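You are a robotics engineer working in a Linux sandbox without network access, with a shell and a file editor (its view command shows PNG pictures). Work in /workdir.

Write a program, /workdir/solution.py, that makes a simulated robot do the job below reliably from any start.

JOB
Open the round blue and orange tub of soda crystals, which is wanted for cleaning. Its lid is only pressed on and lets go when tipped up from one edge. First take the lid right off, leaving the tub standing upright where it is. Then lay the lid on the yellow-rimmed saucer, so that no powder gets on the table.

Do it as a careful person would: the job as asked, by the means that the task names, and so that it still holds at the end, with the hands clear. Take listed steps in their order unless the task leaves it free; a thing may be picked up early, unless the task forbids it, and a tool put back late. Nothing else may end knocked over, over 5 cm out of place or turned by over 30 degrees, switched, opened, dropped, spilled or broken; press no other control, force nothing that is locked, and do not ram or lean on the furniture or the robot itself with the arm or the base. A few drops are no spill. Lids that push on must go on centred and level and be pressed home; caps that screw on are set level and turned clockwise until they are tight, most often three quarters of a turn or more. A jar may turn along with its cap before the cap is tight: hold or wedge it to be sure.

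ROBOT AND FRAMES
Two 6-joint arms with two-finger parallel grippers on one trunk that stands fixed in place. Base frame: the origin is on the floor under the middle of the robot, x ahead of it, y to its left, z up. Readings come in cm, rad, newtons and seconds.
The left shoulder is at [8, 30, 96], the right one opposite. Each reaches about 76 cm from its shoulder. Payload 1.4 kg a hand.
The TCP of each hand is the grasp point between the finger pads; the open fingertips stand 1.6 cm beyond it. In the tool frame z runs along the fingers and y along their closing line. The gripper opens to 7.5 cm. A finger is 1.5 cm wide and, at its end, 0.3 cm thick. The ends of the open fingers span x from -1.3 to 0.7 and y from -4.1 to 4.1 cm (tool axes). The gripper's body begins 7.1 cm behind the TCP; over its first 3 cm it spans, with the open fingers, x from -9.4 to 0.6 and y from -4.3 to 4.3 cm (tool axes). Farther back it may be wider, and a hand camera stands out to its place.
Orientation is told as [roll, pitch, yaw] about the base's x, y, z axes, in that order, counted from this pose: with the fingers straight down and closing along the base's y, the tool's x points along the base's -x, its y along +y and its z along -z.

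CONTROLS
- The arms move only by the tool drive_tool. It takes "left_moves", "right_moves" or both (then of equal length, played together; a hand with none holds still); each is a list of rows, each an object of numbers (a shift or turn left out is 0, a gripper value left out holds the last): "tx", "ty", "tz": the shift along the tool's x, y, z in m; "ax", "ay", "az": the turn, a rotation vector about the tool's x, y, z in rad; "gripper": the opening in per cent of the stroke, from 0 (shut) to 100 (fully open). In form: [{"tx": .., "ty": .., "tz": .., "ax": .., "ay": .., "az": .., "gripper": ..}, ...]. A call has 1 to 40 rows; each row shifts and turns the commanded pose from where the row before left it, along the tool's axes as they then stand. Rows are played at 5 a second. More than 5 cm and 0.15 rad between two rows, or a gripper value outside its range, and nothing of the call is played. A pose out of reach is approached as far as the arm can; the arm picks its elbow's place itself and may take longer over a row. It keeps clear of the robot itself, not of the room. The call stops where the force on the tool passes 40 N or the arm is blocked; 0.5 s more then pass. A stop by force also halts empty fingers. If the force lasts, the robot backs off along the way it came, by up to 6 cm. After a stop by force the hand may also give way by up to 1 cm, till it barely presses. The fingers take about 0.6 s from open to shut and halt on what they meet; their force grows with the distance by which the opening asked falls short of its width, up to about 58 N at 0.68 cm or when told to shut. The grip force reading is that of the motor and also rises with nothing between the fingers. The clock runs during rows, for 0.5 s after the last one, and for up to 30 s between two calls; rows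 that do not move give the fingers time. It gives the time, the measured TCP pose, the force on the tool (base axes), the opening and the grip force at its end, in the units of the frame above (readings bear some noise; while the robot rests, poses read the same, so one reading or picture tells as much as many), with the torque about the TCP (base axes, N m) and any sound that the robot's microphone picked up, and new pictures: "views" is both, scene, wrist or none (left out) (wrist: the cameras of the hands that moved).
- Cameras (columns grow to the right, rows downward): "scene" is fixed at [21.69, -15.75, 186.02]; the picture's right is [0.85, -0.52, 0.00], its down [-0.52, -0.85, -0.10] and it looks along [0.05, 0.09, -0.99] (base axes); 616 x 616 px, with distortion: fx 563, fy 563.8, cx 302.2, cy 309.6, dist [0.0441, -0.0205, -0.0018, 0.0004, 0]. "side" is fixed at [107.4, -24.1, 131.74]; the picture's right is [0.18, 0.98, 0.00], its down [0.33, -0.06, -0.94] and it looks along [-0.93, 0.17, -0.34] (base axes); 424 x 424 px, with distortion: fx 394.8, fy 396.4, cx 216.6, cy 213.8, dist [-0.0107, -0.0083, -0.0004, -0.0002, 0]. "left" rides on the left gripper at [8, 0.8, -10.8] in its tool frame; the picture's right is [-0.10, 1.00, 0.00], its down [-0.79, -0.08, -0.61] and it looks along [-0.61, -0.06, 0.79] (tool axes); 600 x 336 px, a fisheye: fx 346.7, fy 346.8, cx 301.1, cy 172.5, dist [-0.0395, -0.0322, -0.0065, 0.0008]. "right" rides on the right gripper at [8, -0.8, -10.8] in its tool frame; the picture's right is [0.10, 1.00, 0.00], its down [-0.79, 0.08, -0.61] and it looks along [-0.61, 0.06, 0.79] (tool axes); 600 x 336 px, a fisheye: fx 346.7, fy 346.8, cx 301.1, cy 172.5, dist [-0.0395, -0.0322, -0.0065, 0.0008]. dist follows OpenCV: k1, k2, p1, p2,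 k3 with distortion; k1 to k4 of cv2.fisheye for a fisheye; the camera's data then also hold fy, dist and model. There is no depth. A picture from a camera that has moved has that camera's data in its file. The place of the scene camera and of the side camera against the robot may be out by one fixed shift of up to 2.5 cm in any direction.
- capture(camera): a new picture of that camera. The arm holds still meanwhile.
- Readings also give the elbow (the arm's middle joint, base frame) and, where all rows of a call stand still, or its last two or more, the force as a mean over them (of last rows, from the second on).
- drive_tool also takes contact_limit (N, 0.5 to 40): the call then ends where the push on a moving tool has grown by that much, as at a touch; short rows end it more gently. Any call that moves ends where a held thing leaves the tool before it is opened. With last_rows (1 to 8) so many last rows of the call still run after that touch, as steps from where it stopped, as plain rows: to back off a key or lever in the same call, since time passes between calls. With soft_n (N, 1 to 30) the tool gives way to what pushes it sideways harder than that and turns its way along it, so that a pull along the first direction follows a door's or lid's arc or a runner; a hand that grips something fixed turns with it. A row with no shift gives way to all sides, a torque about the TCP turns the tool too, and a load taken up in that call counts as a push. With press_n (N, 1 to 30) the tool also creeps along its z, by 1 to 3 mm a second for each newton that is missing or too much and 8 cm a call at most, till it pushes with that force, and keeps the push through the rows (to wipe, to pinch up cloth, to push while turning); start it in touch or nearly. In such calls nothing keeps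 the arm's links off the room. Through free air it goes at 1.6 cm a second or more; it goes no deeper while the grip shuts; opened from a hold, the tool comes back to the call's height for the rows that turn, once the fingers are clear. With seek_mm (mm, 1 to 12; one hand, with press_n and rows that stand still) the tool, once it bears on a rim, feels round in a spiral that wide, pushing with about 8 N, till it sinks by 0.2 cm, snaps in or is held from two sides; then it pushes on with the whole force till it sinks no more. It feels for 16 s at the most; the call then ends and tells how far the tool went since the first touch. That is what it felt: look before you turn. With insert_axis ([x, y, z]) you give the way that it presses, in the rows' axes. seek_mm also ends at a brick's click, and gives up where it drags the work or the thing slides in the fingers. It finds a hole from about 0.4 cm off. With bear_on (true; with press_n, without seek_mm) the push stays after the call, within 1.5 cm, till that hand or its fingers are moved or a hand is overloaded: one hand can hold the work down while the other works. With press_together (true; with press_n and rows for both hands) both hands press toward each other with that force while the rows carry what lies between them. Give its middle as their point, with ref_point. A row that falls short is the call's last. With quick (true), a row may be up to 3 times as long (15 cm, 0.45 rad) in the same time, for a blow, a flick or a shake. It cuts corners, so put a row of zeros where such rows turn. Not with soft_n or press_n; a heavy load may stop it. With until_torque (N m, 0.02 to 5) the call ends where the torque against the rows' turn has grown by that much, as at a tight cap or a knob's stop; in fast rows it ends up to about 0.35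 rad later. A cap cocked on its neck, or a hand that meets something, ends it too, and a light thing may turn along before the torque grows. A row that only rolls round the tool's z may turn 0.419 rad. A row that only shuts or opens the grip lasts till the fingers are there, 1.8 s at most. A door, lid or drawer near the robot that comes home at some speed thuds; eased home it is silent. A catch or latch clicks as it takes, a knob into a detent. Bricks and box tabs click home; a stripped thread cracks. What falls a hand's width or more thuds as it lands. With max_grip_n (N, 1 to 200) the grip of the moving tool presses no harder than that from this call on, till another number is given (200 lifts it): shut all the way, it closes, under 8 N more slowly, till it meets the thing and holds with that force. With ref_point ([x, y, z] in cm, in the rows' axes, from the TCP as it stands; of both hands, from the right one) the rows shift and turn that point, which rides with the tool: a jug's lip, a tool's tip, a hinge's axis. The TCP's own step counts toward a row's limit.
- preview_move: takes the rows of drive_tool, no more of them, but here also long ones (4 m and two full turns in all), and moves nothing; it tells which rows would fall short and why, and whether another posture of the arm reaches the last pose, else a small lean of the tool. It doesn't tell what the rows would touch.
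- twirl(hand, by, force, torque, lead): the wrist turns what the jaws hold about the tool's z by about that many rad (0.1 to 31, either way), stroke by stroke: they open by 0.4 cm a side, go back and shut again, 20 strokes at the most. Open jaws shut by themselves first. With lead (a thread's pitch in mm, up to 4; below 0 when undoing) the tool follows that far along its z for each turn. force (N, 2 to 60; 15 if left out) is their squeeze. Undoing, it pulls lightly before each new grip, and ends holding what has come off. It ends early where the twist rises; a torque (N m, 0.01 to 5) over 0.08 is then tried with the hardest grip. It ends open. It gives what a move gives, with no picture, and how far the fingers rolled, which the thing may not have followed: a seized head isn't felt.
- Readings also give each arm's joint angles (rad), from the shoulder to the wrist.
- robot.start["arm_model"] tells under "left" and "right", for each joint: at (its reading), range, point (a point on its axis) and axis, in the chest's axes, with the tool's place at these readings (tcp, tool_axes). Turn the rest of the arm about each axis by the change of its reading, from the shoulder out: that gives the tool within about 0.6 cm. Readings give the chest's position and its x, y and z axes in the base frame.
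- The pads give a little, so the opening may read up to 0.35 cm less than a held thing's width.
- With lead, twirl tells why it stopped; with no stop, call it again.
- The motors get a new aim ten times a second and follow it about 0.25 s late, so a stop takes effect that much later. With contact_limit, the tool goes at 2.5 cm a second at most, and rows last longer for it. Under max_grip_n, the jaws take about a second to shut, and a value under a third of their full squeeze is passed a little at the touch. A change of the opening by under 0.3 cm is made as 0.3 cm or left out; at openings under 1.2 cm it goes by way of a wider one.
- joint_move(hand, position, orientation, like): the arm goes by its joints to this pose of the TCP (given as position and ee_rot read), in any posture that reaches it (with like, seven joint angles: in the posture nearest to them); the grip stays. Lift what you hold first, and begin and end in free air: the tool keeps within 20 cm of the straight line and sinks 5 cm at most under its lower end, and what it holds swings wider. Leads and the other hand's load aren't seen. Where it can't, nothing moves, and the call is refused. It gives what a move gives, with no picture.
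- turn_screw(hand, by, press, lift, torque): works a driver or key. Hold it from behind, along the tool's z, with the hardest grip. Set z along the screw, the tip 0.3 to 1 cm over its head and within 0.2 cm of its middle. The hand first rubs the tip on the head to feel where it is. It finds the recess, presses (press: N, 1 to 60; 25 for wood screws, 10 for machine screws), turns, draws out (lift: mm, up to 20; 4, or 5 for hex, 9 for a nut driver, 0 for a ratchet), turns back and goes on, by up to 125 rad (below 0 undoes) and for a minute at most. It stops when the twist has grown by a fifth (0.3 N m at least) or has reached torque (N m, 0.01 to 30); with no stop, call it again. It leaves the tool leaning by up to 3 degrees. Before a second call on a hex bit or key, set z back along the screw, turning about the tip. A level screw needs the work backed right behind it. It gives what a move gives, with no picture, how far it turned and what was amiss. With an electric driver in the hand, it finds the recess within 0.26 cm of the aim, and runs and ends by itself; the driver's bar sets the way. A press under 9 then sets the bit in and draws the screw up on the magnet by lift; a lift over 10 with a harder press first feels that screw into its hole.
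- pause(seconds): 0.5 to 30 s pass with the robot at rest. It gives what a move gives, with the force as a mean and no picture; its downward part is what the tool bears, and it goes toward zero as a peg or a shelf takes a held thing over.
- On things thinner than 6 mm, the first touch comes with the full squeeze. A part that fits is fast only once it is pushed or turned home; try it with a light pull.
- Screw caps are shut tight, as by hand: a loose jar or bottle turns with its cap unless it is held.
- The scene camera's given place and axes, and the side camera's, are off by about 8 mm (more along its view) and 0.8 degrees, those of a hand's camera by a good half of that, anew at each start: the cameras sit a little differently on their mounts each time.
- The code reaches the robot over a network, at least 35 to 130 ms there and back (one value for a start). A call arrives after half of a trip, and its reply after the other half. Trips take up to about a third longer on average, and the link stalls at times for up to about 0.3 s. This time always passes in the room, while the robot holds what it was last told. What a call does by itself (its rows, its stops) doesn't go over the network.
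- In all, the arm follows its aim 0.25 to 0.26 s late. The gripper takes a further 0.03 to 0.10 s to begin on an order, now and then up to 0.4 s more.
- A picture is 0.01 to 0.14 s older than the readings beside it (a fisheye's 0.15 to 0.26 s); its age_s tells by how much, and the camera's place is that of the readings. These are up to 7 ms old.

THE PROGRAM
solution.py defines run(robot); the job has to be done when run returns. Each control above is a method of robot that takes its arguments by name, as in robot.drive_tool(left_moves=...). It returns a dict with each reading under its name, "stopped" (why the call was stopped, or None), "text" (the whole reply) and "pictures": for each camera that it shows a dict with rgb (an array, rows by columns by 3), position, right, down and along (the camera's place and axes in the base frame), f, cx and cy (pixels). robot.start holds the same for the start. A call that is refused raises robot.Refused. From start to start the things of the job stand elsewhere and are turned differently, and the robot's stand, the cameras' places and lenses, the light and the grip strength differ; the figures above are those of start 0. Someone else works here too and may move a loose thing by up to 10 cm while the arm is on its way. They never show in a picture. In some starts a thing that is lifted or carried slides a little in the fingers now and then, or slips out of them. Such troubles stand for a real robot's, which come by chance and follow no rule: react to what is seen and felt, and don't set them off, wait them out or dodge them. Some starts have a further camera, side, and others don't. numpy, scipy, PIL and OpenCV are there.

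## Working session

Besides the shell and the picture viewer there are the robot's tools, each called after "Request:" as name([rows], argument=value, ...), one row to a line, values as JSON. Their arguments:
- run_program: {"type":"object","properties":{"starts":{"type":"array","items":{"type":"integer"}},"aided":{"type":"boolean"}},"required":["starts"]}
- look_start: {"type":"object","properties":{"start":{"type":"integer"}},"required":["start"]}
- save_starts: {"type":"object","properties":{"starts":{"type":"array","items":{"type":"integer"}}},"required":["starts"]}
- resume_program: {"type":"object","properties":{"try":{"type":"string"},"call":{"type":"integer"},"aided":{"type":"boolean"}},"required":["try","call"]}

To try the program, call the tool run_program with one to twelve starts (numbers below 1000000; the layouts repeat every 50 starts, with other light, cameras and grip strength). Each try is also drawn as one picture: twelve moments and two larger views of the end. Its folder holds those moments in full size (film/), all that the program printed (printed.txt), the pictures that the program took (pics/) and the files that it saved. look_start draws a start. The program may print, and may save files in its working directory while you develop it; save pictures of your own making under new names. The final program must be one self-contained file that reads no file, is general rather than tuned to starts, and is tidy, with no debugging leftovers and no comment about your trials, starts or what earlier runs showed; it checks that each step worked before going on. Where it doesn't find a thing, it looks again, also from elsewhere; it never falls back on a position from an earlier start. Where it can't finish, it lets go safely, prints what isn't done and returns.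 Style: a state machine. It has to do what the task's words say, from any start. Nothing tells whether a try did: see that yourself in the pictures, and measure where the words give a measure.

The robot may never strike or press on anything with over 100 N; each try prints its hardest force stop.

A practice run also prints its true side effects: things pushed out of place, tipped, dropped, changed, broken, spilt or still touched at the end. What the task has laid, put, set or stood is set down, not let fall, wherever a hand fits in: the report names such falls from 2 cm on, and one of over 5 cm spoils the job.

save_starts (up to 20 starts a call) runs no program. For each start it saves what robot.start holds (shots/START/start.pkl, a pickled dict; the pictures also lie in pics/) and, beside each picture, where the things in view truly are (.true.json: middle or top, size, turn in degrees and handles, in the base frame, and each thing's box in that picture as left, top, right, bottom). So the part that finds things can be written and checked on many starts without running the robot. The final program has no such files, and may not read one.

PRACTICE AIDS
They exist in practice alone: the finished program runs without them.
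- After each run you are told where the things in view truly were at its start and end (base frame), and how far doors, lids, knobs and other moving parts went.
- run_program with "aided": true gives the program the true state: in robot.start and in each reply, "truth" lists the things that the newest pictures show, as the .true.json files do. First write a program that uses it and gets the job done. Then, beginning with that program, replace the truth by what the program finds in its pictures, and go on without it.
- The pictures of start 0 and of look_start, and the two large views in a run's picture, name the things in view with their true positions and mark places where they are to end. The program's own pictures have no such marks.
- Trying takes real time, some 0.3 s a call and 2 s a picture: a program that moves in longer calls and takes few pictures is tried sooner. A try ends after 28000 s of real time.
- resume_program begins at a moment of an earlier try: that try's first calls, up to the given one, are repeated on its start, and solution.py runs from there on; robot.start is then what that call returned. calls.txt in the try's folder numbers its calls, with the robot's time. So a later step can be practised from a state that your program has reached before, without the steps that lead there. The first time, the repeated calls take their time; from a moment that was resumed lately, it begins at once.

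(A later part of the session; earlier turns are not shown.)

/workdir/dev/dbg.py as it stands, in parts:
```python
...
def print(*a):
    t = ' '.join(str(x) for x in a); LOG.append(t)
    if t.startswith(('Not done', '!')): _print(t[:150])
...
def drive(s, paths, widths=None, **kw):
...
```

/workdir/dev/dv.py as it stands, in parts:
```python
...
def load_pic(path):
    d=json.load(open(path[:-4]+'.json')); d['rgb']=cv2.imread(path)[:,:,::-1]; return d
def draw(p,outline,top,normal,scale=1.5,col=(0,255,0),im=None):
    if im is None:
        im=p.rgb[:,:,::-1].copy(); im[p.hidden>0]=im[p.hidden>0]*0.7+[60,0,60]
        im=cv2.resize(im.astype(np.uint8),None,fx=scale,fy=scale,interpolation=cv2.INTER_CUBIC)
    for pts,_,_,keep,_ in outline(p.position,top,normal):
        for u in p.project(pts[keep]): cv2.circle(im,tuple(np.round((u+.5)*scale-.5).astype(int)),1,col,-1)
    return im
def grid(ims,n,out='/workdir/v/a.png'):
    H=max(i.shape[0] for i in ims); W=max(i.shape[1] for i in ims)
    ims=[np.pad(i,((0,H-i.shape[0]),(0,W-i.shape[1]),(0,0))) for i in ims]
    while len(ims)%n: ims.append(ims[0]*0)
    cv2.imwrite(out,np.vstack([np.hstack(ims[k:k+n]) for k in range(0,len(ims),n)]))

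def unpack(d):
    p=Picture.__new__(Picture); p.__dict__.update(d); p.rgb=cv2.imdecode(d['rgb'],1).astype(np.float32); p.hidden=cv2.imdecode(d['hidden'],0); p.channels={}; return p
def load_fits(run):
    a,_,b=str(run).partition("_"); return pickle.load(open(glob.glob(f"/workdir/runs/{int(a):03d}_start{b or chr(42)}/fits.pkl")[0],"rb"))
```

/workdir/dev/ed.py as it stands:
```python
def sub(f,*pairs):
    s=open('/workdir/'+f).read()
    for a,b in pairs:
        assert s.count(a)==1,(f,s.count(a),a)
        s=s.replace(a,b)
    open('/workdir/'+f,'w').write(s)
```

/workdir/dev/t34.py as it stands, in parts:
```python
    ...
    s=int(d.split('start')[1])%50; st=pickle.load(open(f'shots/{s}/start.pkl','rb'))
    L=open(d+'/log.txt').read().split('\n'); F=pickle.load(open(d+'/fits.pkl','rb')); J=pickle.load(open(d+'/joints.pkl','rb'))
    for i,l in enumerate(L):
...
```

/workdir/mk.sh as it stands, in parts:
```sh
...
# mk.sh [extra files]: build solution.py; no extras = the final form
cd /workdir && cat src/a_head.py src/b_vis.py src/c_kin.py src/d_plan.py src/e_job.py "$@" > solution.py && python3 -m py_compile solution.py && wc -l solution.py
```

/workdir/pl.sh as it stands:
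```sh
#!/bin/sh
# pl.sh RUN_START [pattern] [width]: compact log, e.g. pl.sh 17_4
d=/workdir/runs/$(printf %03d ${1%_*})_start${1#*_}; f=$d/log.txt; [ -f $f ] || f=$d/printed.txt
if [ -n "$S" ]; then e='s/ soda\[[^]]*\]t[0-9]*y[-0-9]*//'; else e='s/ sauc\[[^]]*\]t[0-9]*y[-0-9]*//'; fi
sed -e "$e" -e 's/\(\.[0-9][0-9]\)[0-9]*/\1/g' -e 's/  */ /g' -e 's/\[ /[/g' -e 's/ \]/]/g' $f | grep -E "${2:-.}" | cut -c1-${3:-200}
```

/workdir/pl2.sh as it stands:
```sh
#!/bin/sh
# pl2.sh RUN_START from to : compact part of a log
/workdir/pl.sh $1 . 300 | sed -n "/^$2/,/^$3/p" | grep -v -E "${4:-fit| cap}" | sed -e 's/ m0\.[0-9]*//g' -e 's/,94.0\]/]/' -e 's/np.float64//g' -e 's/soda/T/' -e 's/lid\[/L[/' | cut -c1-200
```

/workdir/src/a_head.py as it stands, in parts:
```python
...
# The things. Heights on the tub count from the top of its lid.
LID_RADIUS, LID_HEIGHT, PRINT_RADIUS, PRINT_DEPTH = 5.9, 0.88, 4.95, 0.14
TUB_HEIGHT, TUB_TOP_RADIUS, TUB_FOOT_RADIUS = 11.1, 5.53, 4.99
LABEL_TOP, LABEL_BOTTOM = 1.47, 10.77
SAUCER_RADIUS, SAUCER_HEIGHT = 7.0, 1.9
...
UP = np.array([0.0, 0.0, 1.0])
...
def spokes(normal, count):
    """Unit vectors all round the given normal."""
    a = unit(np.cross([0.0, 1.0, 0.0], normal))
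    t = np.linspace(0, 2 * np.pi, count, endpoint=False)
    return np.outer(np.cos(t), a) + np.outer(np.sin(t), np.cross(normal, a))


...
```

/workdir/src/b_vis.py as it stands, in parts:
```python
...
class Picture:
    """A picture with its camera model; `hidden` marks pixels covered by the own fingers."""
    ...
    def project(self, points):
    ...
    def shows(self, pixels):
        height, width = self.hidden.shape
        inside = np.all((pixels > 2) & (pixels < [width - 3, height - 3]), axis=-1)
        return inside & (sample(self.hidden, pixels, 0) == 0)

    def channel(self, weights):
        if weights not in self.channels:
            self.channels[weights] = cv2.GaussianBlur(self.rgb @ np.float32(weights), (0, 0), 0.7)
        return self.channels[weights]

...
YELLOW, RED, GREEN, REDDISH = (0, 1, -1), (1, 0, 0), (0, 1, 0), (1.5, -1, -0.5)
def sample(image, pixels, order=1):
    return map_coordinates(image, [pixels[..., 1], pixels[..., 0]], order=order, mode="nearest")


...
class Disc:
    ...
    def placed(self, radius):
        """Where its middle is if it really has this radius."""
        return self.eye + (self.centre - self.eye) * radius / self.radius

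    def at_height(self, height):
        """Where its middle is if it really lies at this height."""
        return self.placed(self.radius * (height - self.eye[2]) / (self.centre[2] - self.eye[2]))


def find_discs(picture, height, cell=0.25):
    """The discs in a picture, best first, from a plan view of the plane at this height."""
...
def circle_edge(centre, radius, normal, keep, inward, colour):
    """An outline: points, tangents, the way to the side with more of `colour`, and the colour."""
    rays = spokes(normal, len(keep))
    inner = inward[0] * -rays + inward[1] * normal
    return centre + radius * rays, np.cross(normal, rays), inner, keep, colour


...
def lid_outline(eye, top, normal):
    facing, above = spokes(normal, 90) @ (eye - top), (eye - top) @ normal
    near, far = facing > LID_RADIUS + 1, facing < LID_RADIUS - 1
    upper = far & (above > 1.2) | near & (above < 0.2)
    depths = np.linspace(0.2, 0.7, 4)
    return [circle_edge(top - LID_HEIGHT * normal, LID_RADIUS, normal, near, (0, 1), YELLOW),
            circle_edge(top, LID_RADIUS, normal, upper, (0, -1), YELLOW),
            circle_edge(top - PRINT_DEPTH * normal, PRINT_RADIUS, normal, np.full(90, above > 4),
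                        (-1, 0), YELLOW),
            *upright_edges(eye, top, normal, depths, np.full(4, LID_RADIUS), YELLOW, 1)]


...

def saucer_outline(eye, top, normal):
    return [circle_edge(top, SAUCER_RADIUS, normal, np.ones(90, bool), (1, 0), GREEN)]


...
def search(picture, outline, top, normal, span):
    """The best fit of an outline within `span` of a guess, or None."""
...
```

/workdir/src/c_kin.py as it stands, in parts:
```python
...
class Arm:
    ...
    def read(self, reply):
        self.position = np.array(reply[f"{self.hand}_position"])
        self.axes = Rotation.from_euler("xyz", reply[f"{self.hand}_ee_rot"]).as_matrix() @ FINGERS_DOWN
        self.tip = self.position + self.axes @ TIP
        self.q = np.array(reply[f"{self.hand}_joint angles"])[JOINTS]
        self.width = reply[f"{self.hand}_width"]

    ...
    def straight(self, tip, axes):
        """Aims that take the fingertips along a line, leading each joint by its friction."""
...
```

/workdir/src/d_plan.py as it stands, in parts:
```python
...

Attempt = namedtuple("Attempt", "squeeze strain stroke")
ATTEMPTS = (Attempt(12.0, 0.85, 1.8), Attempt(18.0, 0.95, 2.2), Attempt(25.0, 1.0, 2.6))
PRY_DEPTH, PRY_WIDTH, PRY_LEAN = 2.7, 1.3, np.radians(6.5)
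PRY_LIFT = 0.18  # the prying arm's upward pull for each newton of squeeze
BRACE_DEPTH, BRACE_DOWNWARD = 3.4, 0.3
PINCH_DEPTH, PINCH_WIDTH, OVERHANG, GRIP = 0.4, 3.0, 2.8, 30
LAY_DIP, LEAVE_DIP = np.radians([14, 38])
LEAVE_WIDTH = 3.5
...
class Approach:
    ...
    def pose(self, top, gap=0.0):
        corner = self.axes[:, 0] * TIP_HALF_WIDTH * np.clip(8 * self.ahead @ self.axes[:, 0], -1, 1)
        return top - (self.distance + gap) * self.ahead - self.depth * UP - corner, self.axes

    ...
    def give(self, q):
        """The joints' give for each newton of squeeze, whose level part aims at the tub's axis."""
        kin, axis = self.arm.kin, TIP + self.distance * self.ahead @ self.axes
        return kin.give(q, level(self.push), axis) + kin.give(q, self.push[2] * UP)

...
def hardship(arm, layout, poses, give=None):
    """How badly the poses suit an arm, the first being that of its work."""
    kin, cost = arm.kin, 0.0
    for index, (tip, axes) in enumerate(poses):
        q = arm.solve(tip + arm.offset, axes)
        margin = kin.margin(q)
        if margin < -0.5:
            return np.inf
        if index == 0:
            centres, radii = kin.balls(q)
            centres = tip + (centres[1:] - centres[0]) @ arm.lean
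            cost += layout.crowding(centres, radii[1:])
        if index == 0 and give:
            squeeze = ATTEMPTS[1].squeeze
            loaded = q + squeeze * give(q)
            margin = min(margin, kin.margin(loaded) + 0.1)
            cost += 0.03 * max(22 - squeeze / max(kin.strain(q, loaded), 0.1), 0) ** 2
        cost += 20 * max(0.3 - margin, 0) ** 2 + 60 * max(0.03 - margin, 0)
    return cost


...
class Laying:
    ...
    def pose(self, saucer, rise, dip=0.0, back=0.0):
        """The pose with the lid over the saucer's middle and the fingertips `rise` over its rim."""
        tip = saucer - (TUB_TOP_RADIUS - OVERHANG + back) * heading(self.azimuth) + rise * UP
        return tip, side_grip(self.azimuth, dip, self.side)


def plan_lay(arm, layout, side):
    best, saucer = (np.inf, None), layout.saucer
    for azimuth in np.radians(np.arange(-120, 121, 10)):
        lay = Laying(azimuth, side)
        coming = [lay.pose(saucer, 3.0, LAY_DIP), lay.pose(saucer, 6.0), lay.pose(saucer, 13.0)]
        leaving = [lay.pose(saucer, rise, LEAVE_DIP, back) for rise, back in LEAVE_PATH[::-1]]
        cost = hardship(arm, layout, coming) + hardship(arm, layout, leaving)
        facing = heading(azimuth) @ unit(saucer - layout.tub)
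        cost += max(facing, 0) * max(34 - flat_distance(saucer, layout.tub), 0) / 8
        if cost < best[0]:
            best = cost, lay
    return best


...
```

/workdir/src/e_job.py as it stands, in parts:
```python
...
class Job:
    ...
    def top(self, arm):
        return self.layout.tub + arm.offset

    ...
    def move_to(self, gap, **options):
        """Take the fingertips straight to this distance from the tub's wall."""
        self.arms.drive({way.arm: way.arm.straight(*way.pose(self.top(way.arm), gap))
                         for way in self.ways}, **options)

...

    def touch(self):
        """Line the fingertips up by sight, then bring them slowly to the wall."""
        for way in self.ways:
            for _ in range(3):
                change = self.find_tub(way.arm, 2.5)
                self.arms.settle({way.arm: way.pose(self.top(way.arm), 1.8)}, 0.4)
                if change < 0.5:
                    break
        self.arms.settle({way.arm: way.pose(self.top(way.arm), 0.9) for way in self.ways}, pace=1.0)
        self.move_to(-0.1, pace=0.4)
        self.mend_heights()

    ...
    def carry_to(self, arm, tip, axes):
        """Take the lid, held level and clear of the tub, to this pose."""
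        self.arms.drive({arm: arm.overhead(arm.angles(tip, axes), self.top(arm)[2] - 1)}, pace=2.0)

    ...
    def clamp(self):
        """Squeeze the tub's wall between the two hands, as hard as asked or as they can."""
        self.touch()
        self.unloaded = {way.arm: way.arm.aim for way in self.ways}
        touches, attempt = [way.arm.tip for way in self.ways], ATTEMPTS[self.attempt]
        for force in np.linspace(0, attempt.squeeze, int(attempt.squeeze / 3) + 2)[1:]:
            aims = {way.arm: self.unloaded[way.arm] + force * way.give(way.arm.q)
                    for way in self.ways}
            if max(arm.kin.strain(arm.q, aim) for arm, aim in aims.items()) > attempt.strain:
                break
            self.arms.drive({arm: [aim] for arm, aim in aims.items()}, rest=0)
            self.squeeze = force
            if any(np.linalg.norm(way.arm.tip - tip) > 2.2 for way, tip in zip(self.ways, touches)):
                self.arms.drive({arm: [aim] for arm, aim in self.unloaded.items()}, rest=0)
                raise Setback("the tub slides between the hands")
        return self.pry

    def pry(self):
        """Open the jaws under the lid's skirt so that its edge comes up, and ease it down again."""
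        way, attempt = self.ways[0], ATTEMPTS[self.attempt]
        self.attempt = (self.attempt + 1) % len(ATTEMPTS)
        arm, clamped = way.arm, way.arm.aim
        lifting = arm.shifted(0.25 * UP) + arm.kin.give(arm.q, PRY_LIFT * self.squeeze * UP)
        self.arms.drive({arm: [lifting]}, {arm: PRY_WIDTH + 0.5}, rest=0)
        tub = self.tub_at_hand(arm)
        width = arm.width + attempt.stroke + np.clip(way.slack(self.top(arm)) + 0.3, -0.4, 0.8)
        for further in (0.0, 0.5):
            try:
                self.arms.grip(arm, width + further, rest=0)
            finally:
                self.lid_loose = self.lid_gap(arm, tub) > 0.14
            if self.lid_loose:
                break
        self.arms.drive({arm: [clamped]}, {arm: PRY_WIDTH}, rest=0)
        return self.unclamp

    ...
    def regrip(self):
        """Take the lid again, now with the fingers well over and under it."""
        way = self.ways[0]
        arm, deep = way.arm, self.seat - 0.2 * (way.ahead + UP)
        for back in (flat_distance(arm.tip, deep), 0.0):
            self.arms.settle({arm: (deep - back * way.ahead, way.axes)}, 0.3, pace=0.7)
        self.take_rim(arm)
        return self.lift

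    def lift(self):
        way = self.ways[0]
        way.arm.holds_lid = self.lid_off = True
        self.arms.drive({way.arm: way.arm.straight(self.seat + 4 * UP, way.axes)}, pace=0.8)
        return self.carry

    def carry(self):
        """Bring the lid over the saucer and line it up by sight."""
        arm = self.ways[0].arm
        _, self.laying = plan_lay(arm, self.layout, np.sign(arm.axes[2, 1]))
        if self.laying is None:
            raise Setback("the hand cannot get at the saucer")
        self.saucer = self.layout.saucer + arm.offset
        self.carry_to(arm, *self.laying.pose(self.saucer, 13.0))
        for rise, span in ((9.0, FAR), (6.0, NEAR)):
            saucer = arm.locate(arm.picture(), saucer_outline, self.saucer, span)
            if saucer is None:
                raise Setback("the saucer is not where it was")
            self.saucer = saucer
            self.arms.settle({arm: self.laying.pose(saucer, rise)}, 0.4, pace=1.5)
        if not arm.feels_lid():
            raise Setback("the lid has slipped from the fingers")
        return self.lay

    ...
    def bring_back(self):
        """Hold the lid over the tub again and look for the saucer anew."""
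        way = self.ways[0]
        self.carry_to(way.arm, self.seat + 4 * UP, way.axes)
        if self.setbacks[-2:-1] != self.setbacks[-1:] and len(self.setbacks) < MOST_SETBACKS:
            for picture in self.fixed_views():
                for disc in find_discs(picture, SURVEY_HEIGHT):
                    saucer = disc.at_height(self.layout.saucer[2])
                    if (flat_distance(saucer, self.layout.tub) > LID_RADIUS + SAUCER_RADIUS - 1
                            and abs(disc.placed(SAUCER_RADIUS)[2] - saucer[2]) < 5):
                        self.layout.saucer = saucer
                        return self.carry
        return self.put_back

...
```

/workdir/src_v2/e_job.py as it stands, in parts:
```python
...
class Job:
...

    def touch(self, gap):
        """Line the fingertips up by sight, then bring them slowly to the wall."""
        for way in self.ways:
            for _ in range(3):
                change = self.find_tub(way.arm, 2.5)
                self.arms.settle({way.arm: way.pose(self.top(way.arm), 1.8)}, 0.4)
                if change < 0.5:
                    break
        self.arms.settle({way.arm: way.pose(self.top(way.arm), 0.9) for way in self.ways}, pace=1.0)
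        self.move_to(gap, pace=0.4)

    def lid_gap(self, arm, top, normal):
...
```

```bash
cd /workdir && cat > /tmp/e.py <<'E'
exec(open('/workdir/dev/ed.py').read())
sub('src/e_job.py',
("self.top(arm)[2] - 1)}, pace=2.0)","self.top(arm)[2] + 2)}, pace=2.0)"),
("arm.kin.give(arm.q, PRY_LIFT * self.squeeze * UP)","arm.kin.give(arm.q, lift * UP)"),
("        arm, clamped = way.arm, way.arm.aim\n","        arm, clamped, lift = way.arm, way.arm.aim, min(attempt.lift, 0.35 * self.squeeze)\n"),
("        self.touch()\n        self.move_to(-0.4 - overhang, pace=0.4)\n","        self.touch(-0.2 - overhang)\n"),
("    def touch(self):\n        \"\"\"Line the fingertips up by sight, then bring them slowly to the wall.","    def touch(self, gap):\n        \"\"\"Line the fingertips up by sight, then bring them slowly to the wall."),
("        self.move_to(-0.1, pace=0.4)\n","        self.move_to(gap, pace=0.4)\n"),
("        self.touch()\n        self.unloaded","        self.touch(0.0)\n        self.unloaded"),
("way.arm.straight(self.seat + 4 * UP, way.axes)}, pace=0.8)","way.arm.straight(self.seat + CARRY_RISE * UP, way.axes)}, pace=0.8)"),
("self.carry_to(way.arm, self.seat + 4 * UP, way.axes)","self.carry_to(way.arm, self.seat + CARRY_RISE * UP, way.axes)"),
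("""        self.carry_to(arm, *self.laying.pose(self.saucer, 13.0))
""","""        self.carry_to(arm, *self.laying.pose(self.saucer, TUB_HEIGHT - SAUCER_HEIGHT + CARRY_RISE))
        self.arms.drive({arm: arm.straight(*self.laying.pose(self.saucer, 12.0))}, pace=1.5)
"""),
("self.seat - 0.2 * (way.ahead + UP)","self.seat - 0.1 * way.ahead - 0.2 * UP"))
sub('src/d_plan.py',
('''Attempt = namedtuple("Attempt", "squeeze strain stroke")
ATTEMPTS = (Attempt(12.0, 0.85, 1.8), Attempt(18.0, 0.95, 2.2), Attempt(25.0, 1.0, 2.6))
''','''Attempt = namedtuple("Attempt", "squeeze strain lift stroke")
ATTEMPTS = (Attempt(15.0, 0.85, 3.0, 2.0), Attempt(21.0, 0.95, 4.0, 2.3), Attempt(26.0, 1.0, 5.0, 2.6))
'''),
('''PRY_LIFT = 0.18  # the prying arm's upward pull for each newton of squeeze
''',''),
("squeeze = ATTEMPTS[1].squeeze","squeeze = 18.0"),
("LAY_DIP, LEAVE_DIP","CARRY_RISE = 7.0\nLAY_SHORT = 2.0  # how far before the saucer's middle the fingertips set the lid down\nLAY_DIP, LEAVE_DIP"),
("(TUB_TOP_RADIUS - OVERHANG + back)","(LAY_SHORT + back)"),
("lay.pose(saucer, 13.0)]","lay.pose(saucer, 16.0)]"))
E
python3 /tmp/e.py && ./mk.sh dev/dbg.py
```

```text
1338 solution.py
```

Request:
run_program(starts=[4,5,7,9,12,13,15,17,18,20], aided=true)

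```text
start 4: the program ran to its end; ended at 154 s after 123 calls; force stops 0; side effects: none; picture: runs/038_start4/film.png
truly, at the start (base frame, cm): soda crystals tub middle [36.4, -20.1, 94.0], turned 156.0 degrees; lid middle [36.4, -20.1, 99.2], turned 156.0 degrees; saucer middle [44.0, -3.9, 89.5], turned -93.0 degrees; ramekin middle [53.8, -42.0, 90.9], turned -90.0 degrees; monitor power button middle [40.8, -81.6, 103.6], slid to -0.0 (shut 0.0, open 0.2); round stool seat middle [9.0, -56.0, 64.3], turned to -0.0 degrees (shut -1350.0, open 4050.0)
truly, at the end (base frame, cm): soda crystals tub middle [37.0, -21.2, 94.0], turned 148.0 degrees; lid middle [43.4, -2.5, 90.7], turned 155.0 degrees; saucer middle [43.8, -3.9, 89.5], turned -97.0 degrees; ramekin middle [53.8, -42.0, 90.9], turned -90.0 degrees
truly, parts that move: monitor power button slides from 0 (shut) to 2 (open) mm: -0 at the start, -0 to -0 on the way, -0 at the end; round stool seat turns from -1350 (shut) to 4050 (open) degrees: -0 at the start, -0 to -0 on the way, -0 at the end
! Q15- Q21- Q23+ lid off 1.5 z90.7 t6 n123

start 5: the program ran to its end; ended at 147 s after 106 calls; force stops 0; side effects: none; picture: runs/038_start5/film.png
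truly, at the start (base frame, cm): soda crystals tub middle [46.1, -21.7, 94.0], turned -121.0 degrees; lid middle [46.1, -21.7, 99.2], turned -121.0 degrees; saucer middle [53.1, 19.9, 89.5], turned 148.0 degrees; monitor power button middle [40.8, -76.6, 103.6], slid to -0.0 (shut 0.0, open 0.2); ramekin middle [57.7, -37.0, 90.9], turned -90.0 degrees; round stool seat middle [9.0, -51.0, 64.3], turned to -0.0 degrees (shut -1350.0, open 4050.0)
truly, at the end (base frame, cm): soda crystals tub middle [46.8, -22.5, 94.0], turned -124.0 degrees; lid middle [52.0, 19.3, 90.8], turned -16.0 degrees; saucer middle [53.4, 19.9, 89.5], turned 149.0 degrees; monitor power button middle [40.8, -76.6, 103.6], slid to -0.0 (shut 0.0, open 0.2); ramekin middle [57.7, -37.0, 90.9], turned -90.0 degrees
truly, parts that move: monitor power button slides from 0 (shut) to 2 (open) mm: -0 at the start, -0 to -0 on the way, -0 at the end; round stool seat turns from -1350 (shut) to 4050 (open) degrees: -0 at the start, -0 to -0 on the way, -0 at the end
! Q15- Q21+ lid off 1.5 z90.8 t8 n106

start 7: the program ran to its end; ended at 114 s after 74 calls; force stops 0; side effects: none; picture: runs/038_start7/film.png
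truly, at the start (base frame, cm): soda crystals tub middle [51.2, -11.1, 94.0], turned 83.0 degrees; lid middle [51.2, -11.1, 99.2], turned 83.0 degrees; saucer middle [48.0, 12.2, 89.5], turned -131.0 degrees; ramekin middle [66.3, -42.0, 90.9], turned -90.0 degrees; round stool seat middle [14.0, -56.0, 64.3], turned to -0.0 degrees (shut -1350.0, open 4050.0)
truly, at the end (base frame, cm): soda crystals tub middle [51.5, -11.3, 94.0], turned 81.0 degrees; lid middle [46.8, 11.6, 90.7], turned 40.0 degrees; saucer middle [48.0, 12.2, 89.5], turned -131.0 degrees; ramekin middle [66.3, -42.0, 90.9], turned -90.0 degrees
truly, parts that move: round stool seat turns from -1350 (shut) to 4050 (open) degrees: -0 at the start, -0 to -0 on the way, -0 at the end
! Q15+ lid off 1.3 z90.7 t5 n74

start 9: the program ran to its end; ended at 192 s after 143 calls; force stops 0; side effects: none; picture: runs/038_start9/film.png
truly, at the start (base frame, cm): soda crystals tub middle [53.3, -12.0, 94.0], turned 154.0 degrees; lid middle [53.3, -12.0, 99.2], turned 154.0 degrees; saucer middle [41.7, 7.6, 89.5], turned -49.0 degrees; monitor power button middle [40.8, -81.6, 103.6], slid to -0.0 (shut 0.0, open 0.2); ramekin middle [65.0, -45.7, 90.9], turned -90.0 degrees; round stool seat middle [9.0, -56.0, 64.3], turned to -0.0 degrees (shut -1350.0, open 4050.0)
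truly, at the end (base frame, cm): soda crystals tub middle [54.0, -11.6, 94.0], turned 155.0 degrees; lid middle [40.7, 6.5, 90.8], turned -172.0 degrees; saucer middle [41.5, 7.7, 89.5], turned -48.0 degrees; ramekin middle [65.0, -45.7, 90.9], turned -90.0 degrees
truly, parts that move: monitor power button slides from 0 (shut) to 2 (open) mm: -0 at the start, -0 to -0 on the way, -0 at the end; round stool seat turns from -1350 (shut) to 4050 (open) degrees: -0 at the start, -0 to -0 on the way, -0 at the end
! check: the lid does not lie on the saucer
! survey: the saucer and the tub with its lid are not both in view
! survey: the saucer and the tub with its lid are not both in view
! survey: the saucer and the tub with its lid are not both in view
! survey: the saucer and the tub with its lid are not both in view
! survey: the saucer and the tub with its lid are not both in view
! survey: the saucer and the tub with its lid are not both in view
! survey: the saucer and the tub with its lid are not both in view
Not done: lay the lid on the saucer (the saucer and the tub with its lid are not both in view).
! Q15+ lid off 1.4 z90.8 t7 n143

start 12: the program ran to its end; ended at 206 s after 125 calls; force stops 0; side effects: none; picture: runs/038_start12/film.png
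truly, at the start (base frame, cm): soda crystals tub middle [49.5, -17.0, 94.0], turned 157.0 degrees; lid middle [49.5, -17.0, 99.2], turned 157.0 degrees; saucer middle [40.5, 14.5, 89.5], turned -116.0 degrees; monitor power button middle [40.8, -76.6, 103.6], slid to -0.0 (shut 0.0, open 0.2); round stool seat middle [9.0, -51.0, 64.3], turned to -0.0 degrees (shut -1350.0, open 4050.0); ramekin middle [65.0, -45.2, 90.9], turned -90.0 degrees
truly, at the end (base frame, cm): soda crystals tub middle [50.1, -16.7, 94.0], turned 158.0 degrees; lid middle [39.9, 14.0, 90.7], turned 170.0 degrees; saucer middle [40.7, 14.8, 89.5], turned -116.0 degrees; ramekin middle [65.0, -45.2, 90.9], turned -90.0 degrees
truly, parts that move: monitor power button slides from 0 (shut) to 2 (open) mm: -0 at the start, -0 to -0 on the way, -0 at the end; round stool seat turns from -1350 (shut) to 4050 (open) degrees: -0 at the start, -0 to -0 on the way, -0 at the end
! check: the lid does not lie on the saucer
! sight_lid: the lid is not on the tub
! sight_lid: the lid is not on the tub
! sight_lid: the lid is not on the tub
! sight_lid: the lid is not on the tub
! sight_lid: the lid is not on the tub
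! sight_lid: the lid is not on the tub
! sight_lid: the lid is not on the tub
Not done: lay the lid on the saucer (the lid is not on the tub).
! Q15+ lid off 1.1 z90.7 t5 n125

start 13: the program ran to its end; ended at 130 s after 78 calls; force stops 0; side effects: none; picture: runs/038_start13/film.png
truly, at the start (base frame, cm): soda crystals tub middle [52.3, -12.6, 94.0], turned -46.0 degrees; lid middle [52.3, -12.6, 99.2], turned -46.0 degrees; saucer middle [49.4, 11.9, 89.5], turned -53.0 degrees; ramekin middle [61.9, -37.0, 90.9], turned -90.0 degrees; round stool seat middle [14.0, -51.0, 64.3], turned to -0.0 degrees (shut -1350.0, open 4050.0)
truly, at the end (base frame, cm): soda crystals tub middle [53.2, -12.4, 94.0], turned -46.0 degrees; lid middle [48.3, 11.7, 90.8], turned -48.0 degrees; saucer middle [49.7, 12.1, 89.5], turned -54.0 degrees; ramekin middle [61.9, -37.0, 90.9], turned -90.0 degrees
truly, parts that move: round stool seat turns from -1350 (shut) to 4050 (open) degrees: -0 at the start, -0 to -0 on the way, -0 at the end
! Q15+ lid off 1.5 z90.8 t6 n78

start 15: the program ran to its end; ended at 117 s after 76 calls; force stops 0; side effects: none; picture: runs/038_start15/film.png
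truly, at the start (base frame, cm): soda crystals tub middle [51.9, -14.4, 94.0], turned -44.0 degrees; lid middle [51.9, -14.4, 99.2], turned -44.0 degrees; saucer middle [50.5, 18.7, 89.5], turned -173.0 degrees; round stool seat middle [14.0, -56.0, 64.3], turned to -0.0 degrees (shut -1350.0, open 4050.0); ramekin middle [70.0, -33.5, 90.9], turned -90.0 degrees
truly, at the end (base frame, cm): soda crystals tub middle [52.7, -14.4, 94.0], turned -44.0 degrees; lid middle [48.9, 17.8, 90.7], turned -16.0 degrees; saucer middle [50.1, 18.5, 89.5], turned -173.0 degrees; ramekin middle [70.0, -33.5, 90.9], turned -90.0 degrees
truly, parts that move: round stool seat turns from -1350 (shut) to 4050 (open) degrees: -0 at the start, -0 to -0 on the way, -0 at the end
! Q15+ lid off 1.4 z90.7 t6 n76

start 17: the program ran to its end; ended at 108 s after 73 calls; force stops 0; side effects: none; picture: runs/038_start17/film.png
truly, at the start (base frame, cm): soda crystals tub middle [61.3, -6.9, 94.0], turned -46.0 degrees; lid middle [61.3, -6.9, 99.2], turned -46.0 degrees; saucer middle [38.9, 9.6, 89.5], turned 171.0 degrees; monitor power button middle [40.8, -86.6, 103.6], slid to -0.0 (shut 0.0, open 0.2); ramekin middle [65.0, -38.6, 90.9], turned -90.0 degrees; round stool seat middle [9.0, -61.0, 64.3], turned to -0.0 degrees (shut -1350.0, open 4050.0)
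truly, at the end (base frame, cm): soda crystals tub middle [61.8, -6.8, 94.0], turned -50.0 degrees; lid middle [39.1, 8.5, 90.8], turned 25.0 degrees; saucer middle [39.1, 9.8, 89.5], turned 173.0 degrees; ramekin middle [65.0, -38.6, 90.9], turned -90.0 degrees
truly, parts that move: monitor power button slides from 0 (shut) to 2 (open) mm: -0 at the start, -0 to -0 on the way, -0 at the end; round stool seat turns from -1350 (shut) to 4050 (open) degrees: -0 at the start, -0 to -0 on the way, -0 at the end
! Q15+ lid off 1.3 z90.8 t7 n73

start 18: the program ran to its end; ended at 110 s after 73 calls; force stops 0; side effects: none; picture: runs/038_start18/film.png
truly, at the start (base frame, cm): soda crystals tub middle [54.3, -4.6, 94.0], turned -77.0 degrees; lid middle [54.3, -4.6, 99.2], turned -77.0 degrees; saucer middle [66.5, 24.0, 89.5], turned 155.0 degrees; round stool seat middle [14.0, -51.0, 64.3], turned to -0.0 degrees (shut -1350.0, open 4050.0)
truly, at the end (base frame, cm): soda crystals tub middle [54.7, -4.9, 94.0], turned -80.0 degrees; lid middle [65.3, 24.0, 90.7], turned -44.0 degrees; saucer middle [66.6, 23.9, 89.5], turned 154.0 degrees; ramekin middle [70.0, -28.5, 90.9], turned -90.0 degrees
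truly, parts that move: round stool seat turns from -1350 (shut) to 4050 (open) degrees: -0 at the start, -0 to -0 on the way, -0 at the end
! Q15+ lid off 1.3 z90.7 t5 n73

start 20: the program ran to its end; ended at 122 s after 78 calls; force stops 0; side effects: none; picture: runs/038_start20/film.png
truly, at the start (base frame, cm): soda crystals tub middle [54.6, -16.8, 94.0], turned 36.0 degrees; lid middle [54.6, -16.8, 99.2], turned 36.0 degrees; saucer middle [59.3, 23.1, 89.5], turned -125.0 degrees; round stool seat middle [14.0, -51.0, 64.3], turned to -0.0 degrees (shut -1350.0, open 4050.0); ramekin middle [70.0, -31.4, 90.9], turned -90.0 degrees
truly, at the end (base frame, cm): soda crystals tub middle [55.2, -17.6, 94.0], turned 34.0 degrees; lid middle [58.2, 22.7, 90.8], turned 105.0 degrees; saucer middle [59.6, 23.0, 89.5], turned -124.0 degrees; ramekin middle [70.0, -31.4, 90.9], turned -90.0 degrees
truly, parts that move: round stool seat turns from -1350 (shut) to 4050 (open) degrees: -0 at the start, -0 to -0 on the way, -0 at the end
! Q15+ lid off 1.4 z90.8 t8 n78
```

```bash
cd /workdir && python3 dev/t33.py '038*'; for s in 9 12 18; do S=1 ./pl.sh 38_$s . 300 | sed -n '/^lay/,/^\(finish\|recover\)/p' | sed -e 's/ F\[[^]]*\]//g' -e 's/y[-0-9]*//g' | cut -c1-130 | head -14; done
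```

```text
038_12 [l-88sl30s0.98 b82d36 Q15+] pinch:0.5/1
038_13 clamp:0.3/0 [l-80sl30s0.98 b80d36 Q15+] pinch:0.4/0
038_15 [l-95sl30s0.98 b75d36 Q15+] pinch:0.6/1
038_17 [l-95sl30s-0.99 b75d36 Q15+]
038_18 [l-88sl30s0.98 b82d36 Q15+]
038_20 clamp:0.4/0 [l-88sl10s0.98 b72d36 Q15+] pinch:0.3/-1
038_4 [l-110sl30s0.96 b70d36 Q15-] [ Q21-] [ Q23+] pinch:0.3/-2
038_5 clamp:0.4/-2 [l-102sl20s0.98 b78d36 Q15-] [ Q21+]
038_7 [l-95sl30s0.96 b85d36 Q15+]
038_9 [l-102sl20s0.98 b78d36 Q15+] pinch:0.6/1
la
 #64 t100 | r [40.25 5.9 95.58] e[-0.25 -0.23 -0.8] w0.75 m0.56 lid[40.9,7.8,93.1]t16 sauc[41.7,7.6,89.5]t0
 #65 t102 | r [40.53 5.93 94.53] e[0.16 0.2 0.93] w0.75 m0.56 lid[41.1,7.9,92.2]t15 sauc[41.6,7.7,89.5]t0
 #66 t104 | r [40.52 5.93 94.52] e[0.15 0.2 0.92] w3.54 m0.56 lid[41.1,7.7,91.5]t8 sauc[41.6,7.7,89.5]t0
 #67 t106 | r [39.91 5.04 93.5] e[-0.11 -0.11 -0.8] w3.54 m0.66 lid[40.7,6.9,91.3]t15 sauc[41.5,7.7,89.5]t0
 #68 t108 | r [38.98 1.9 94.24] e[0.18 0.17 -0.38] w3.54 m0.63 lid[40.7,6.5,90.8]t7 sauc[41.5,7.7,89.5]t0
check
 #69 t110 | r [38.8 1.08 103.15] e[0.15 0.01 -0.53] w7.51 m0.63 lid[40.7,6.5,90.8]t7 sauc[41.5,7.7,89.5]t0
 #70 cap right lid[40.7,6.5,90.8]t7 sauc[41.5,7.7,89.5]t0
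 fit lid [43.88 8.64 89.55] d[-0.58 0.66 0.13] n[-6.08 -3.74] 71 0.42
 fit lid [41.97 7.73 91.75] d[-0.46 0.05 0.56] n[2.74 -1.88] 72 0.49
 fit lid [42.34 7.26 92.4] d[0.76 0.57 -1.] n[-3.88 -10.28] 57 0.35
 fit lid [38.96 5.93 95.97] d[-0.73 -0.13 0.96] n[4.42 -0.61] 66 0.52
! check: the lid does not lie on the saucer
la
 #60 t91 | r [39.48 12.85 94.3] e[-0.06 -0.18 -0.67] w0.75 m0.54 lid[40.7,15.0,93.3]t16 sauc[40.5,14.5,89.5]t0
 #61 t93 | r [39.62 12.89 93.14] e[0.17 0.26 1.11] w0.75 m0.54 lid[40.7,15.2,92.3]t16 sauc[40.6,14.6,89.5]t0
 #62 t94 | r [39.59 12.9 93.01] e[0.14 0.27 0.98] w3.56 m0.54 lid[40.6,15.0,91.5]t8 sauc[40.6,14.6,89.5]t0
 #63 t96 | r [38.85 12.03 91.97] e[-0.07 -0.26 -0.98] w3.56 m0.55 lid[39.9,14.0,91.2]t14 sauc[40.7,14.8,89.5]t0
 #64 t98 | r [36.82 9.68 92.58] e[0.07 0.08 -0.57] w3.56 m0.56 lid[39.8,13.9,90.7]t5 sauc[40.7,14.8,89.5]t0
check
 #65 t99 | r [36.27 9.05 101.46] e[0.07 0.02 -0.75] w7.49 m0.56 lid[39.9,14.0,90.7]t5 sauc[40.7,14.8,89.5]t0
 #66 cap right lid[39.9,14.0,90.7]t5 sauc[40.7,14.8,89.5]t0
 fit lid [38.01 13.9 92.93] d[-2.79 -0.01 2.56] n[4.45 8.76] 73 0.65
 fit lid [37.98 13.89 92.97] d[-4.4 -1.13 4.08] n[4.64 8.73] 73 0.65
 fit lid [37.9 13.88 92.98] d[-1.33 -0.05 0.59] n[4.1 9.14] 75 0.66
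 fit lid [43.74 15.97 88.77] d[-0.03 -0.56 -0.45] n[6.67 5.92] 87 0.64
! check: the lid does not lie on the saucer
la
 #64 t96 | l [64.7 24.92 94.5] e[-0.15 0.07 -0.94] w0.75 m0.58 lid[66.0,23.3,93.1]t16 sauc[66.5,24.0,89.5]t0
 #65 t98 | l [64.8 25.19 93.46] e[0.24 -0.1 1.14] w0.75 m0.58 lid[66.1,23.3,92.2]t16 sauc[66.5,23.9,89.5]t0
 #66 t99 | l [64.79 25.2 93.4] e[0.23 -0.09 1.09] w3.54 m0.58 lid[65.9,23.5,91.5]t9 sauc[66.5,23.9,89.5]t0
 #67 t101 | l [63.9 25.41 92.4] e[-0.09 0.1 -1.03] w3.54 m0.66 lid[65.4,24.0,91.3]t15 sauc[66.6,23.9,89.5]t0
 #68 t104 | l [61.08 27.14 93.09] e[0.13 -0.11 -0.7] w3.54 m0.65 lid[65.2,24.1,90.8]t6 sauc[66.6,23.9,89.5]t0
check
 #69 t105 | l [60.33 27.53 102.07] e[0.14 -0.12 -0.86] w7.51 m0.64 lid[65.3,24.0,90.7]t5 sauc[66.6,23.9,89.5]t0
 #70 cap left lid[65.3,24.0,90.7]t5 sauc[66.6,23.9,89.5]t0
 fit lid [66.22 24.15 91.02] d[-1.71 -0.19 1.72] n[4.64 0.11] 130 0.99
finish
```

```bash
cd /workdir && python3 - <<'E'
exec(open('/workdir/dev/dv.py').read())
ims=[]
for r,n in (('38_9',70),('38_12',66),('38_18',70),('38_7',None)):
    F=load_fits(r); f=[f for f in F if f['outline']=='lid_outline' and (n is None or f['n']==n)][-1]
    p=unpack(f['pic']); ims.append(draw(p,lid_outline,*f['fit'][:2],scale=1.2))
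grid(ims,2)
E
```

```text
(no output)
```

View /workdir/v/a.png

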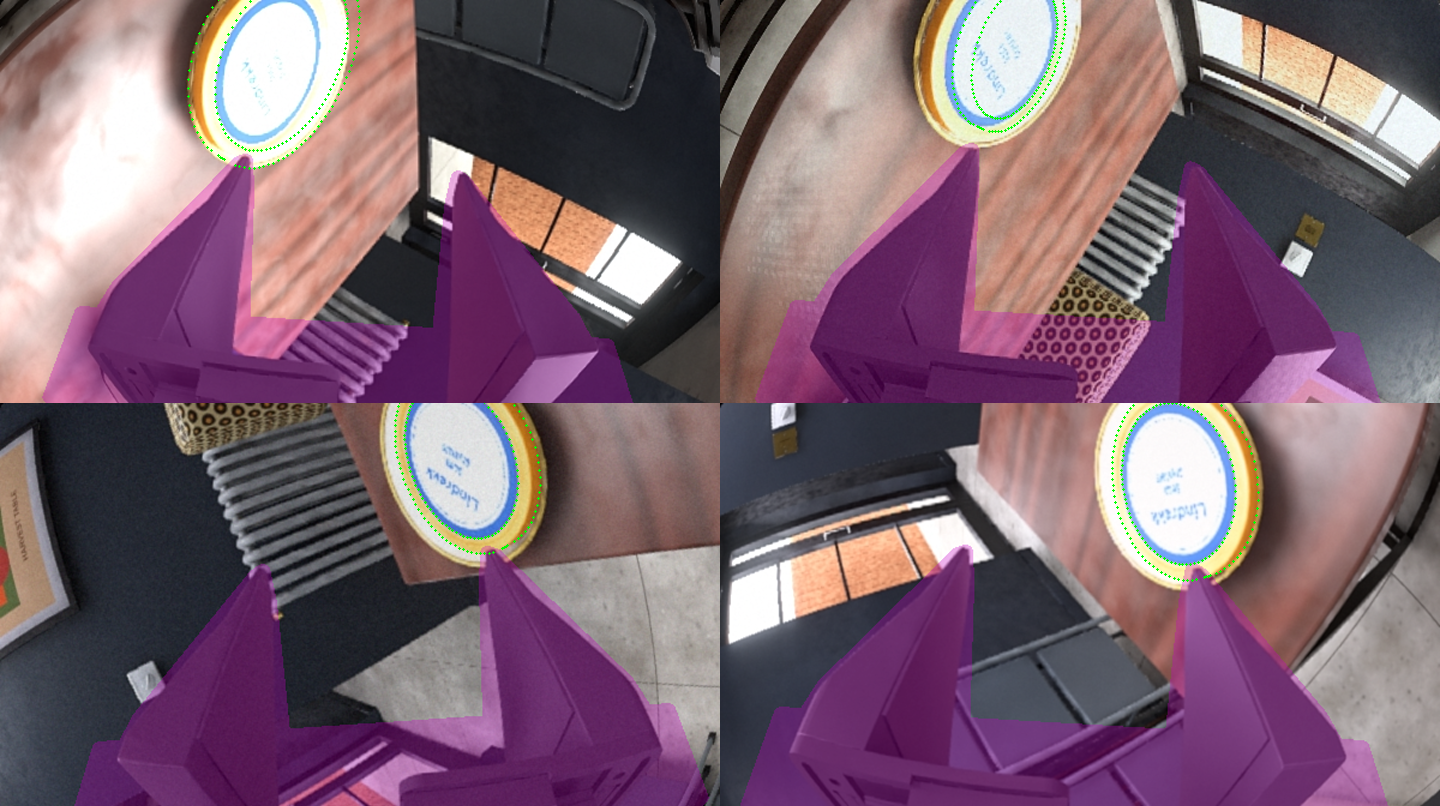

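```bash
cd /workdir && cat > dev/t35.py <<'E'
exec(open('/workdir/dev/dv.py').read())
R=np.arange(3.4,6.0,0.1); print(R.round(1))
for r in ('38_9','38_12','38_18','38_7','38_4','38_20'):
    F=load_fits(r); f=[f for f in F if f['outline']=='lid_outline' and f['fit'][3]>0.9][0]
    p=unpack(f['pic']); top,n=f['fit'][:2]
    pts=top-0.14*n+spokes(n,90)[None]*R[:,None,None]; px=p.project(pts); ok=p.shows(px).all(0)
    print(r,np.median(sample(p.channel(YELLOW),px)[:,ok],1).round().astype(int))
E
python3 dev/t35.py | sed 's/  */ /g'
```

```text
[3.4 3.5 3.6 3.7 3.8 3.9 4. 4.1 4.2 4.3 4.4 4.5 4.6 4.7 4.8 4.9 5. 5.1 5.2 5.3 5.4 5.5 5.6 5.7 5.8 5.9]
38_9 [ 0 0 0 0 0 0 0 -3 -10 -24 -43 -59 -67 -61 -40 -13 18 43 60 68 68 66 65 65 63 58]
38_12 [ 0 0 0 0 0 -1 -2 -6 -15 -35 -58 -73 -76 -67 -43 -14 24 58 79 88 92 92 88 83 76 69]
38_18 [ -1 -2 -3 -5 -8 -13 -18 -23 -32 -46 -60 -70 -71 -64 -42 -11 25 57 82 96 101 102 101 98 92 81]
38_7 [ -1 -1 -1 -2 -4 -8 -12 -18 -30 -46 -64 -78 -82 -73 -52 -19 18 51 73 83 86 87 87 84 80 72]
38_4 [ 0 0 0 0 -2 -6 -10 -12 -22 -41 -63 -74 -75 -64 -40 -6 37 74 102 117 122 124 122 119 109 95]
38_20 [ -1 -2 -3 -4 -7 -10 -15 -20 -27 -37 -50 -56 -57 -50 -31 -4 28 57 81 95 102 104 101 97 92 80]
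```

```bash
cd /workdir && cat > /tmp/e.py <<'E'
exec(open('/workdir/dev/ed.py').read())
sub('src/a_head.py',
("LID_RADIUS, LID_HEIGHT, PRINT_RADIUS, PRINT_DEPTH = 5.9, 0.88, 4.95, 0.14\n","LID_RADIUS, LID_HEIGHT = 5.9, 0.88\nRING_INNER, RING_OUTER, RING_DEPTH = 4.3, 4.95, 0.14  # the blue ring printed on the lid\n"))
sub('src/b_vis.py',
("""    depths = np.linspace(0.2, 0.7, 4)
""","""    depths, ring, ring_shows = np.linspace(0.2, 0.7, 4), top - RING_DEPTH * normal, np.full(90, above > 4)
"""),
("""            circle_edge(top - PRINT_DEPTH * normal, PRINT_RADIUS, normal, np.full(90, above > 4),
                        (-1, 0), YELLOW),
""","""            circle_edge(ring, RING_OUTER, normal, ring_shows, (-1, 0), YELLOW),
            circle_edge(ring, RING_INNER, normal, ring_shows, (1, 0), YELLOW),
"""))
E
python3 /tmp/e.py; cat > dev/t36.py <<'E'
exec(open('/workdir/dev/dv.py').read())
import re
# lid on saucer: hand camera, and fixed cameras
for d in sorted(glob.glob('runs/038*')):
    F=pickle.load(open(d+'/fits.pkl','rb')); sa=[f for f in F if f['outline']=='saucer_outline'][-1]
    f=next(f for f in F if f['n']>sa['n']); p=unpack(f['pic']); r=search(p,lid_outline,sa['fit'][0]+0.6*UP,sa['fit'][1],4.0)
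    print(d[5:],r and ((r.top-sa['fit'][0]).round(1),r.found,round(r.share,2)),end='; ')
print()
for d in sorted(glob.glob('runs/03[58]*')):
    txt=open(d+'/log.txt').read(); seen=set()
    for cam in ('scene','side'):
        ps=sorted(glob.glob(d+f'/pics/*_{cam}.png'))
        for f in ps[:1]+ps[-1:]:
            if f in seen: continue
            seen.add(f); p=Picture(load_pic(f)); out=[]
            for disc in find_discs(p,95.0):
                s=disc.at_height(90.5); r=search(p,lid_outline,s+0.6*UP,UP,3.0)
                out.append(f"z7={disc.placed(7)[2]:.0f} "+(f"{(r.top-s).round(1)} {r.found} {r.share:.2f}" if r else '-'))
            if f==ps[-1]: print(d[5:],os.path.basename(f)[:-4],' | '.join(out).replace('  ',' '))
E
python3 dev/t36.py
```

```text
038_start12 (array([-0.6,  0.1,  0.5]), 170, np.float64(0.87)); 038_start13 (array([-0.6, -0.9,  0.6]), 191, np.float64(0.93)); 038_start15 (array([-1.3, -0.9,  1.3]), 213, np.float64(0.92)); 038_start17 (array([ 0.2, -0.7,  1.1]), 218, np.float64(0.93)); 038_start18 (array([-0.5,  0.4,  0.3]), 202, np.float64(1.0)); 038_start20 (array([-1. ,  0.1,  0.7]), 209, np.float64(0.95)); 038_start4 (array([-0.1,  1.5,  0.1]), 219, np.float64(0.92)); 038_start5 (array([-0.4, -1. ,  0.8]), 235, np.float64(0.96)); 038_start7 (array([-1.4,  0.1,  0.2]), 219, np.float64(0.92)); 038_start9 (array([-0.1, -0.8,  0.7]), 181, np.float64(0.8)); 
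035_start0 087_scene z7=93 [-1.  0.2 2.6] 269 0.97 | z7=80 -
035_start0 000_side z7=92 - | z7=95 [20.8 -8. 10.1] 254 0.92
035_start10 083_scene z7=93 - | z7=79 -
035_start10 000_side z7=93 [ 8.3 17.3 9.4] 252 0.91 | z7=93 -
035_start11 088_scene z7=91 - | z7=79 -
035_start11 000_side z7=95 [ 14.8 -16.4 10.3] 238 0.86 | z7=94 [ 6.7 -10.1  5.7] 81 0.86
035_start14 089_scene z7=92 [-0.5 0.5 -0.7] 276 1.00 | z7=75 -
035_start14 000_side z7=92 [14.4 -3.1 9.7] 276 1.00 | z7=92 -
035_start2 126_scene z7=86 [ 0.4 3.5 11.1] 275 1.00 | z7=93 -
035_start2 000_side z7=92 - | z7=97 [22.4 19.6 5.8] 51 1.00
035_start21 089_scene z7=92 - | z7=81 -
035_start21 000_side z7=97 [ 2.3 1.7 -1.4] 68 0.70 | z7=93 -
035_start29 131_scene z7=92 - | z7=77 -
035_start29 000_side z7=93 - | z7=97 [11.3 8.9 2.4] 67 0.69
035_start3 105_scene z7=92 - | z7=82 -
035_start3 000_side z7=92 - | z7=96 [11.9 25.8 9.8] 233 0.84
035_start6 084_scene z7=93 [-1.1 -0.9 1.8] 269 0.97 | z7=81 -
035_start6 000_side z7=96 [ 16.4 -18.6 10.3] 262 0.95 | z7=93 -
035_start8 043_scene z7=93 - | z7=82 -
035_start8 000_side z7=94 [18.6 9.  9.4] 260 0.94 | z7=92 [-18.4  2.  -7. ] 62 0.66
038_start12 142_scene z7=92 - | z7=80 -
038_start12 143_side z7=90 [4.8 1.8 2.6] 237 0.85 | z7=94 -
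038_start13 048_scene z7=83 [-3.3 1.6 9.1] 276 1.00 | z7=92 -
038_start13 000_side z7=93 - | z7=96 [18.5 18.5 10.4] 236 0.85
038_start15 046_scene z7=85 - | z7=92 -
038_start15 000_side z7=92 - | z7=98 [23.2 1.8 4.5] 50 0.98
038_start17 044_scene z7=91 - | z7=81 -
038_start17 000_side z7=98 [ 4.3 -6.2 -0.2] 72 0.74 | z7=92 -
038_start18 044_scene z7=82 [-2.7 -1.  8.7] 276 1.00 | z7=90 -
038_start18 000_side z7=93 [13.9 15.3 9.9] 275 0.99 | z7=92 -
038_start20 049_scene z7=92 - | z7=84 [-2.2 1.5 10. ] 276 1.00
038_start20 000_side z7=94 [ 20.4 -11.3  9.9] 243 0.87 | z7=93 -
038_start4 101_scene z7=92 - | z7=84 [-2.3 0.9 10.2] 276 1.00
038_start4 000_side z7=93 - | z7=95 [32. -2.9 10.6] 221 0.80
038_start5 081_scene z7=84 [-2.5 2.5 9.5] 276 1.00 | z7=93 -
038_start5 000_side z7=92 - | z7=96 [ 1.9 2.1 -1.3] 77 0.79
038_start7 043_scene z7=82 [-2.  1.7 9.7] 225 0.82 | z7=90 -
038_start7 000_side z7=96 [21.8 -1.2 11.1] 277 1.00 | z7=93 -
038_start9 156_scene z7=93 [-1.2 -1.6 3.5] 212 0.77 | z7=58 -
038_start9 157_side z7=87 [5.3 3.2 2.4] 276 1.00 | z7=96 -
```

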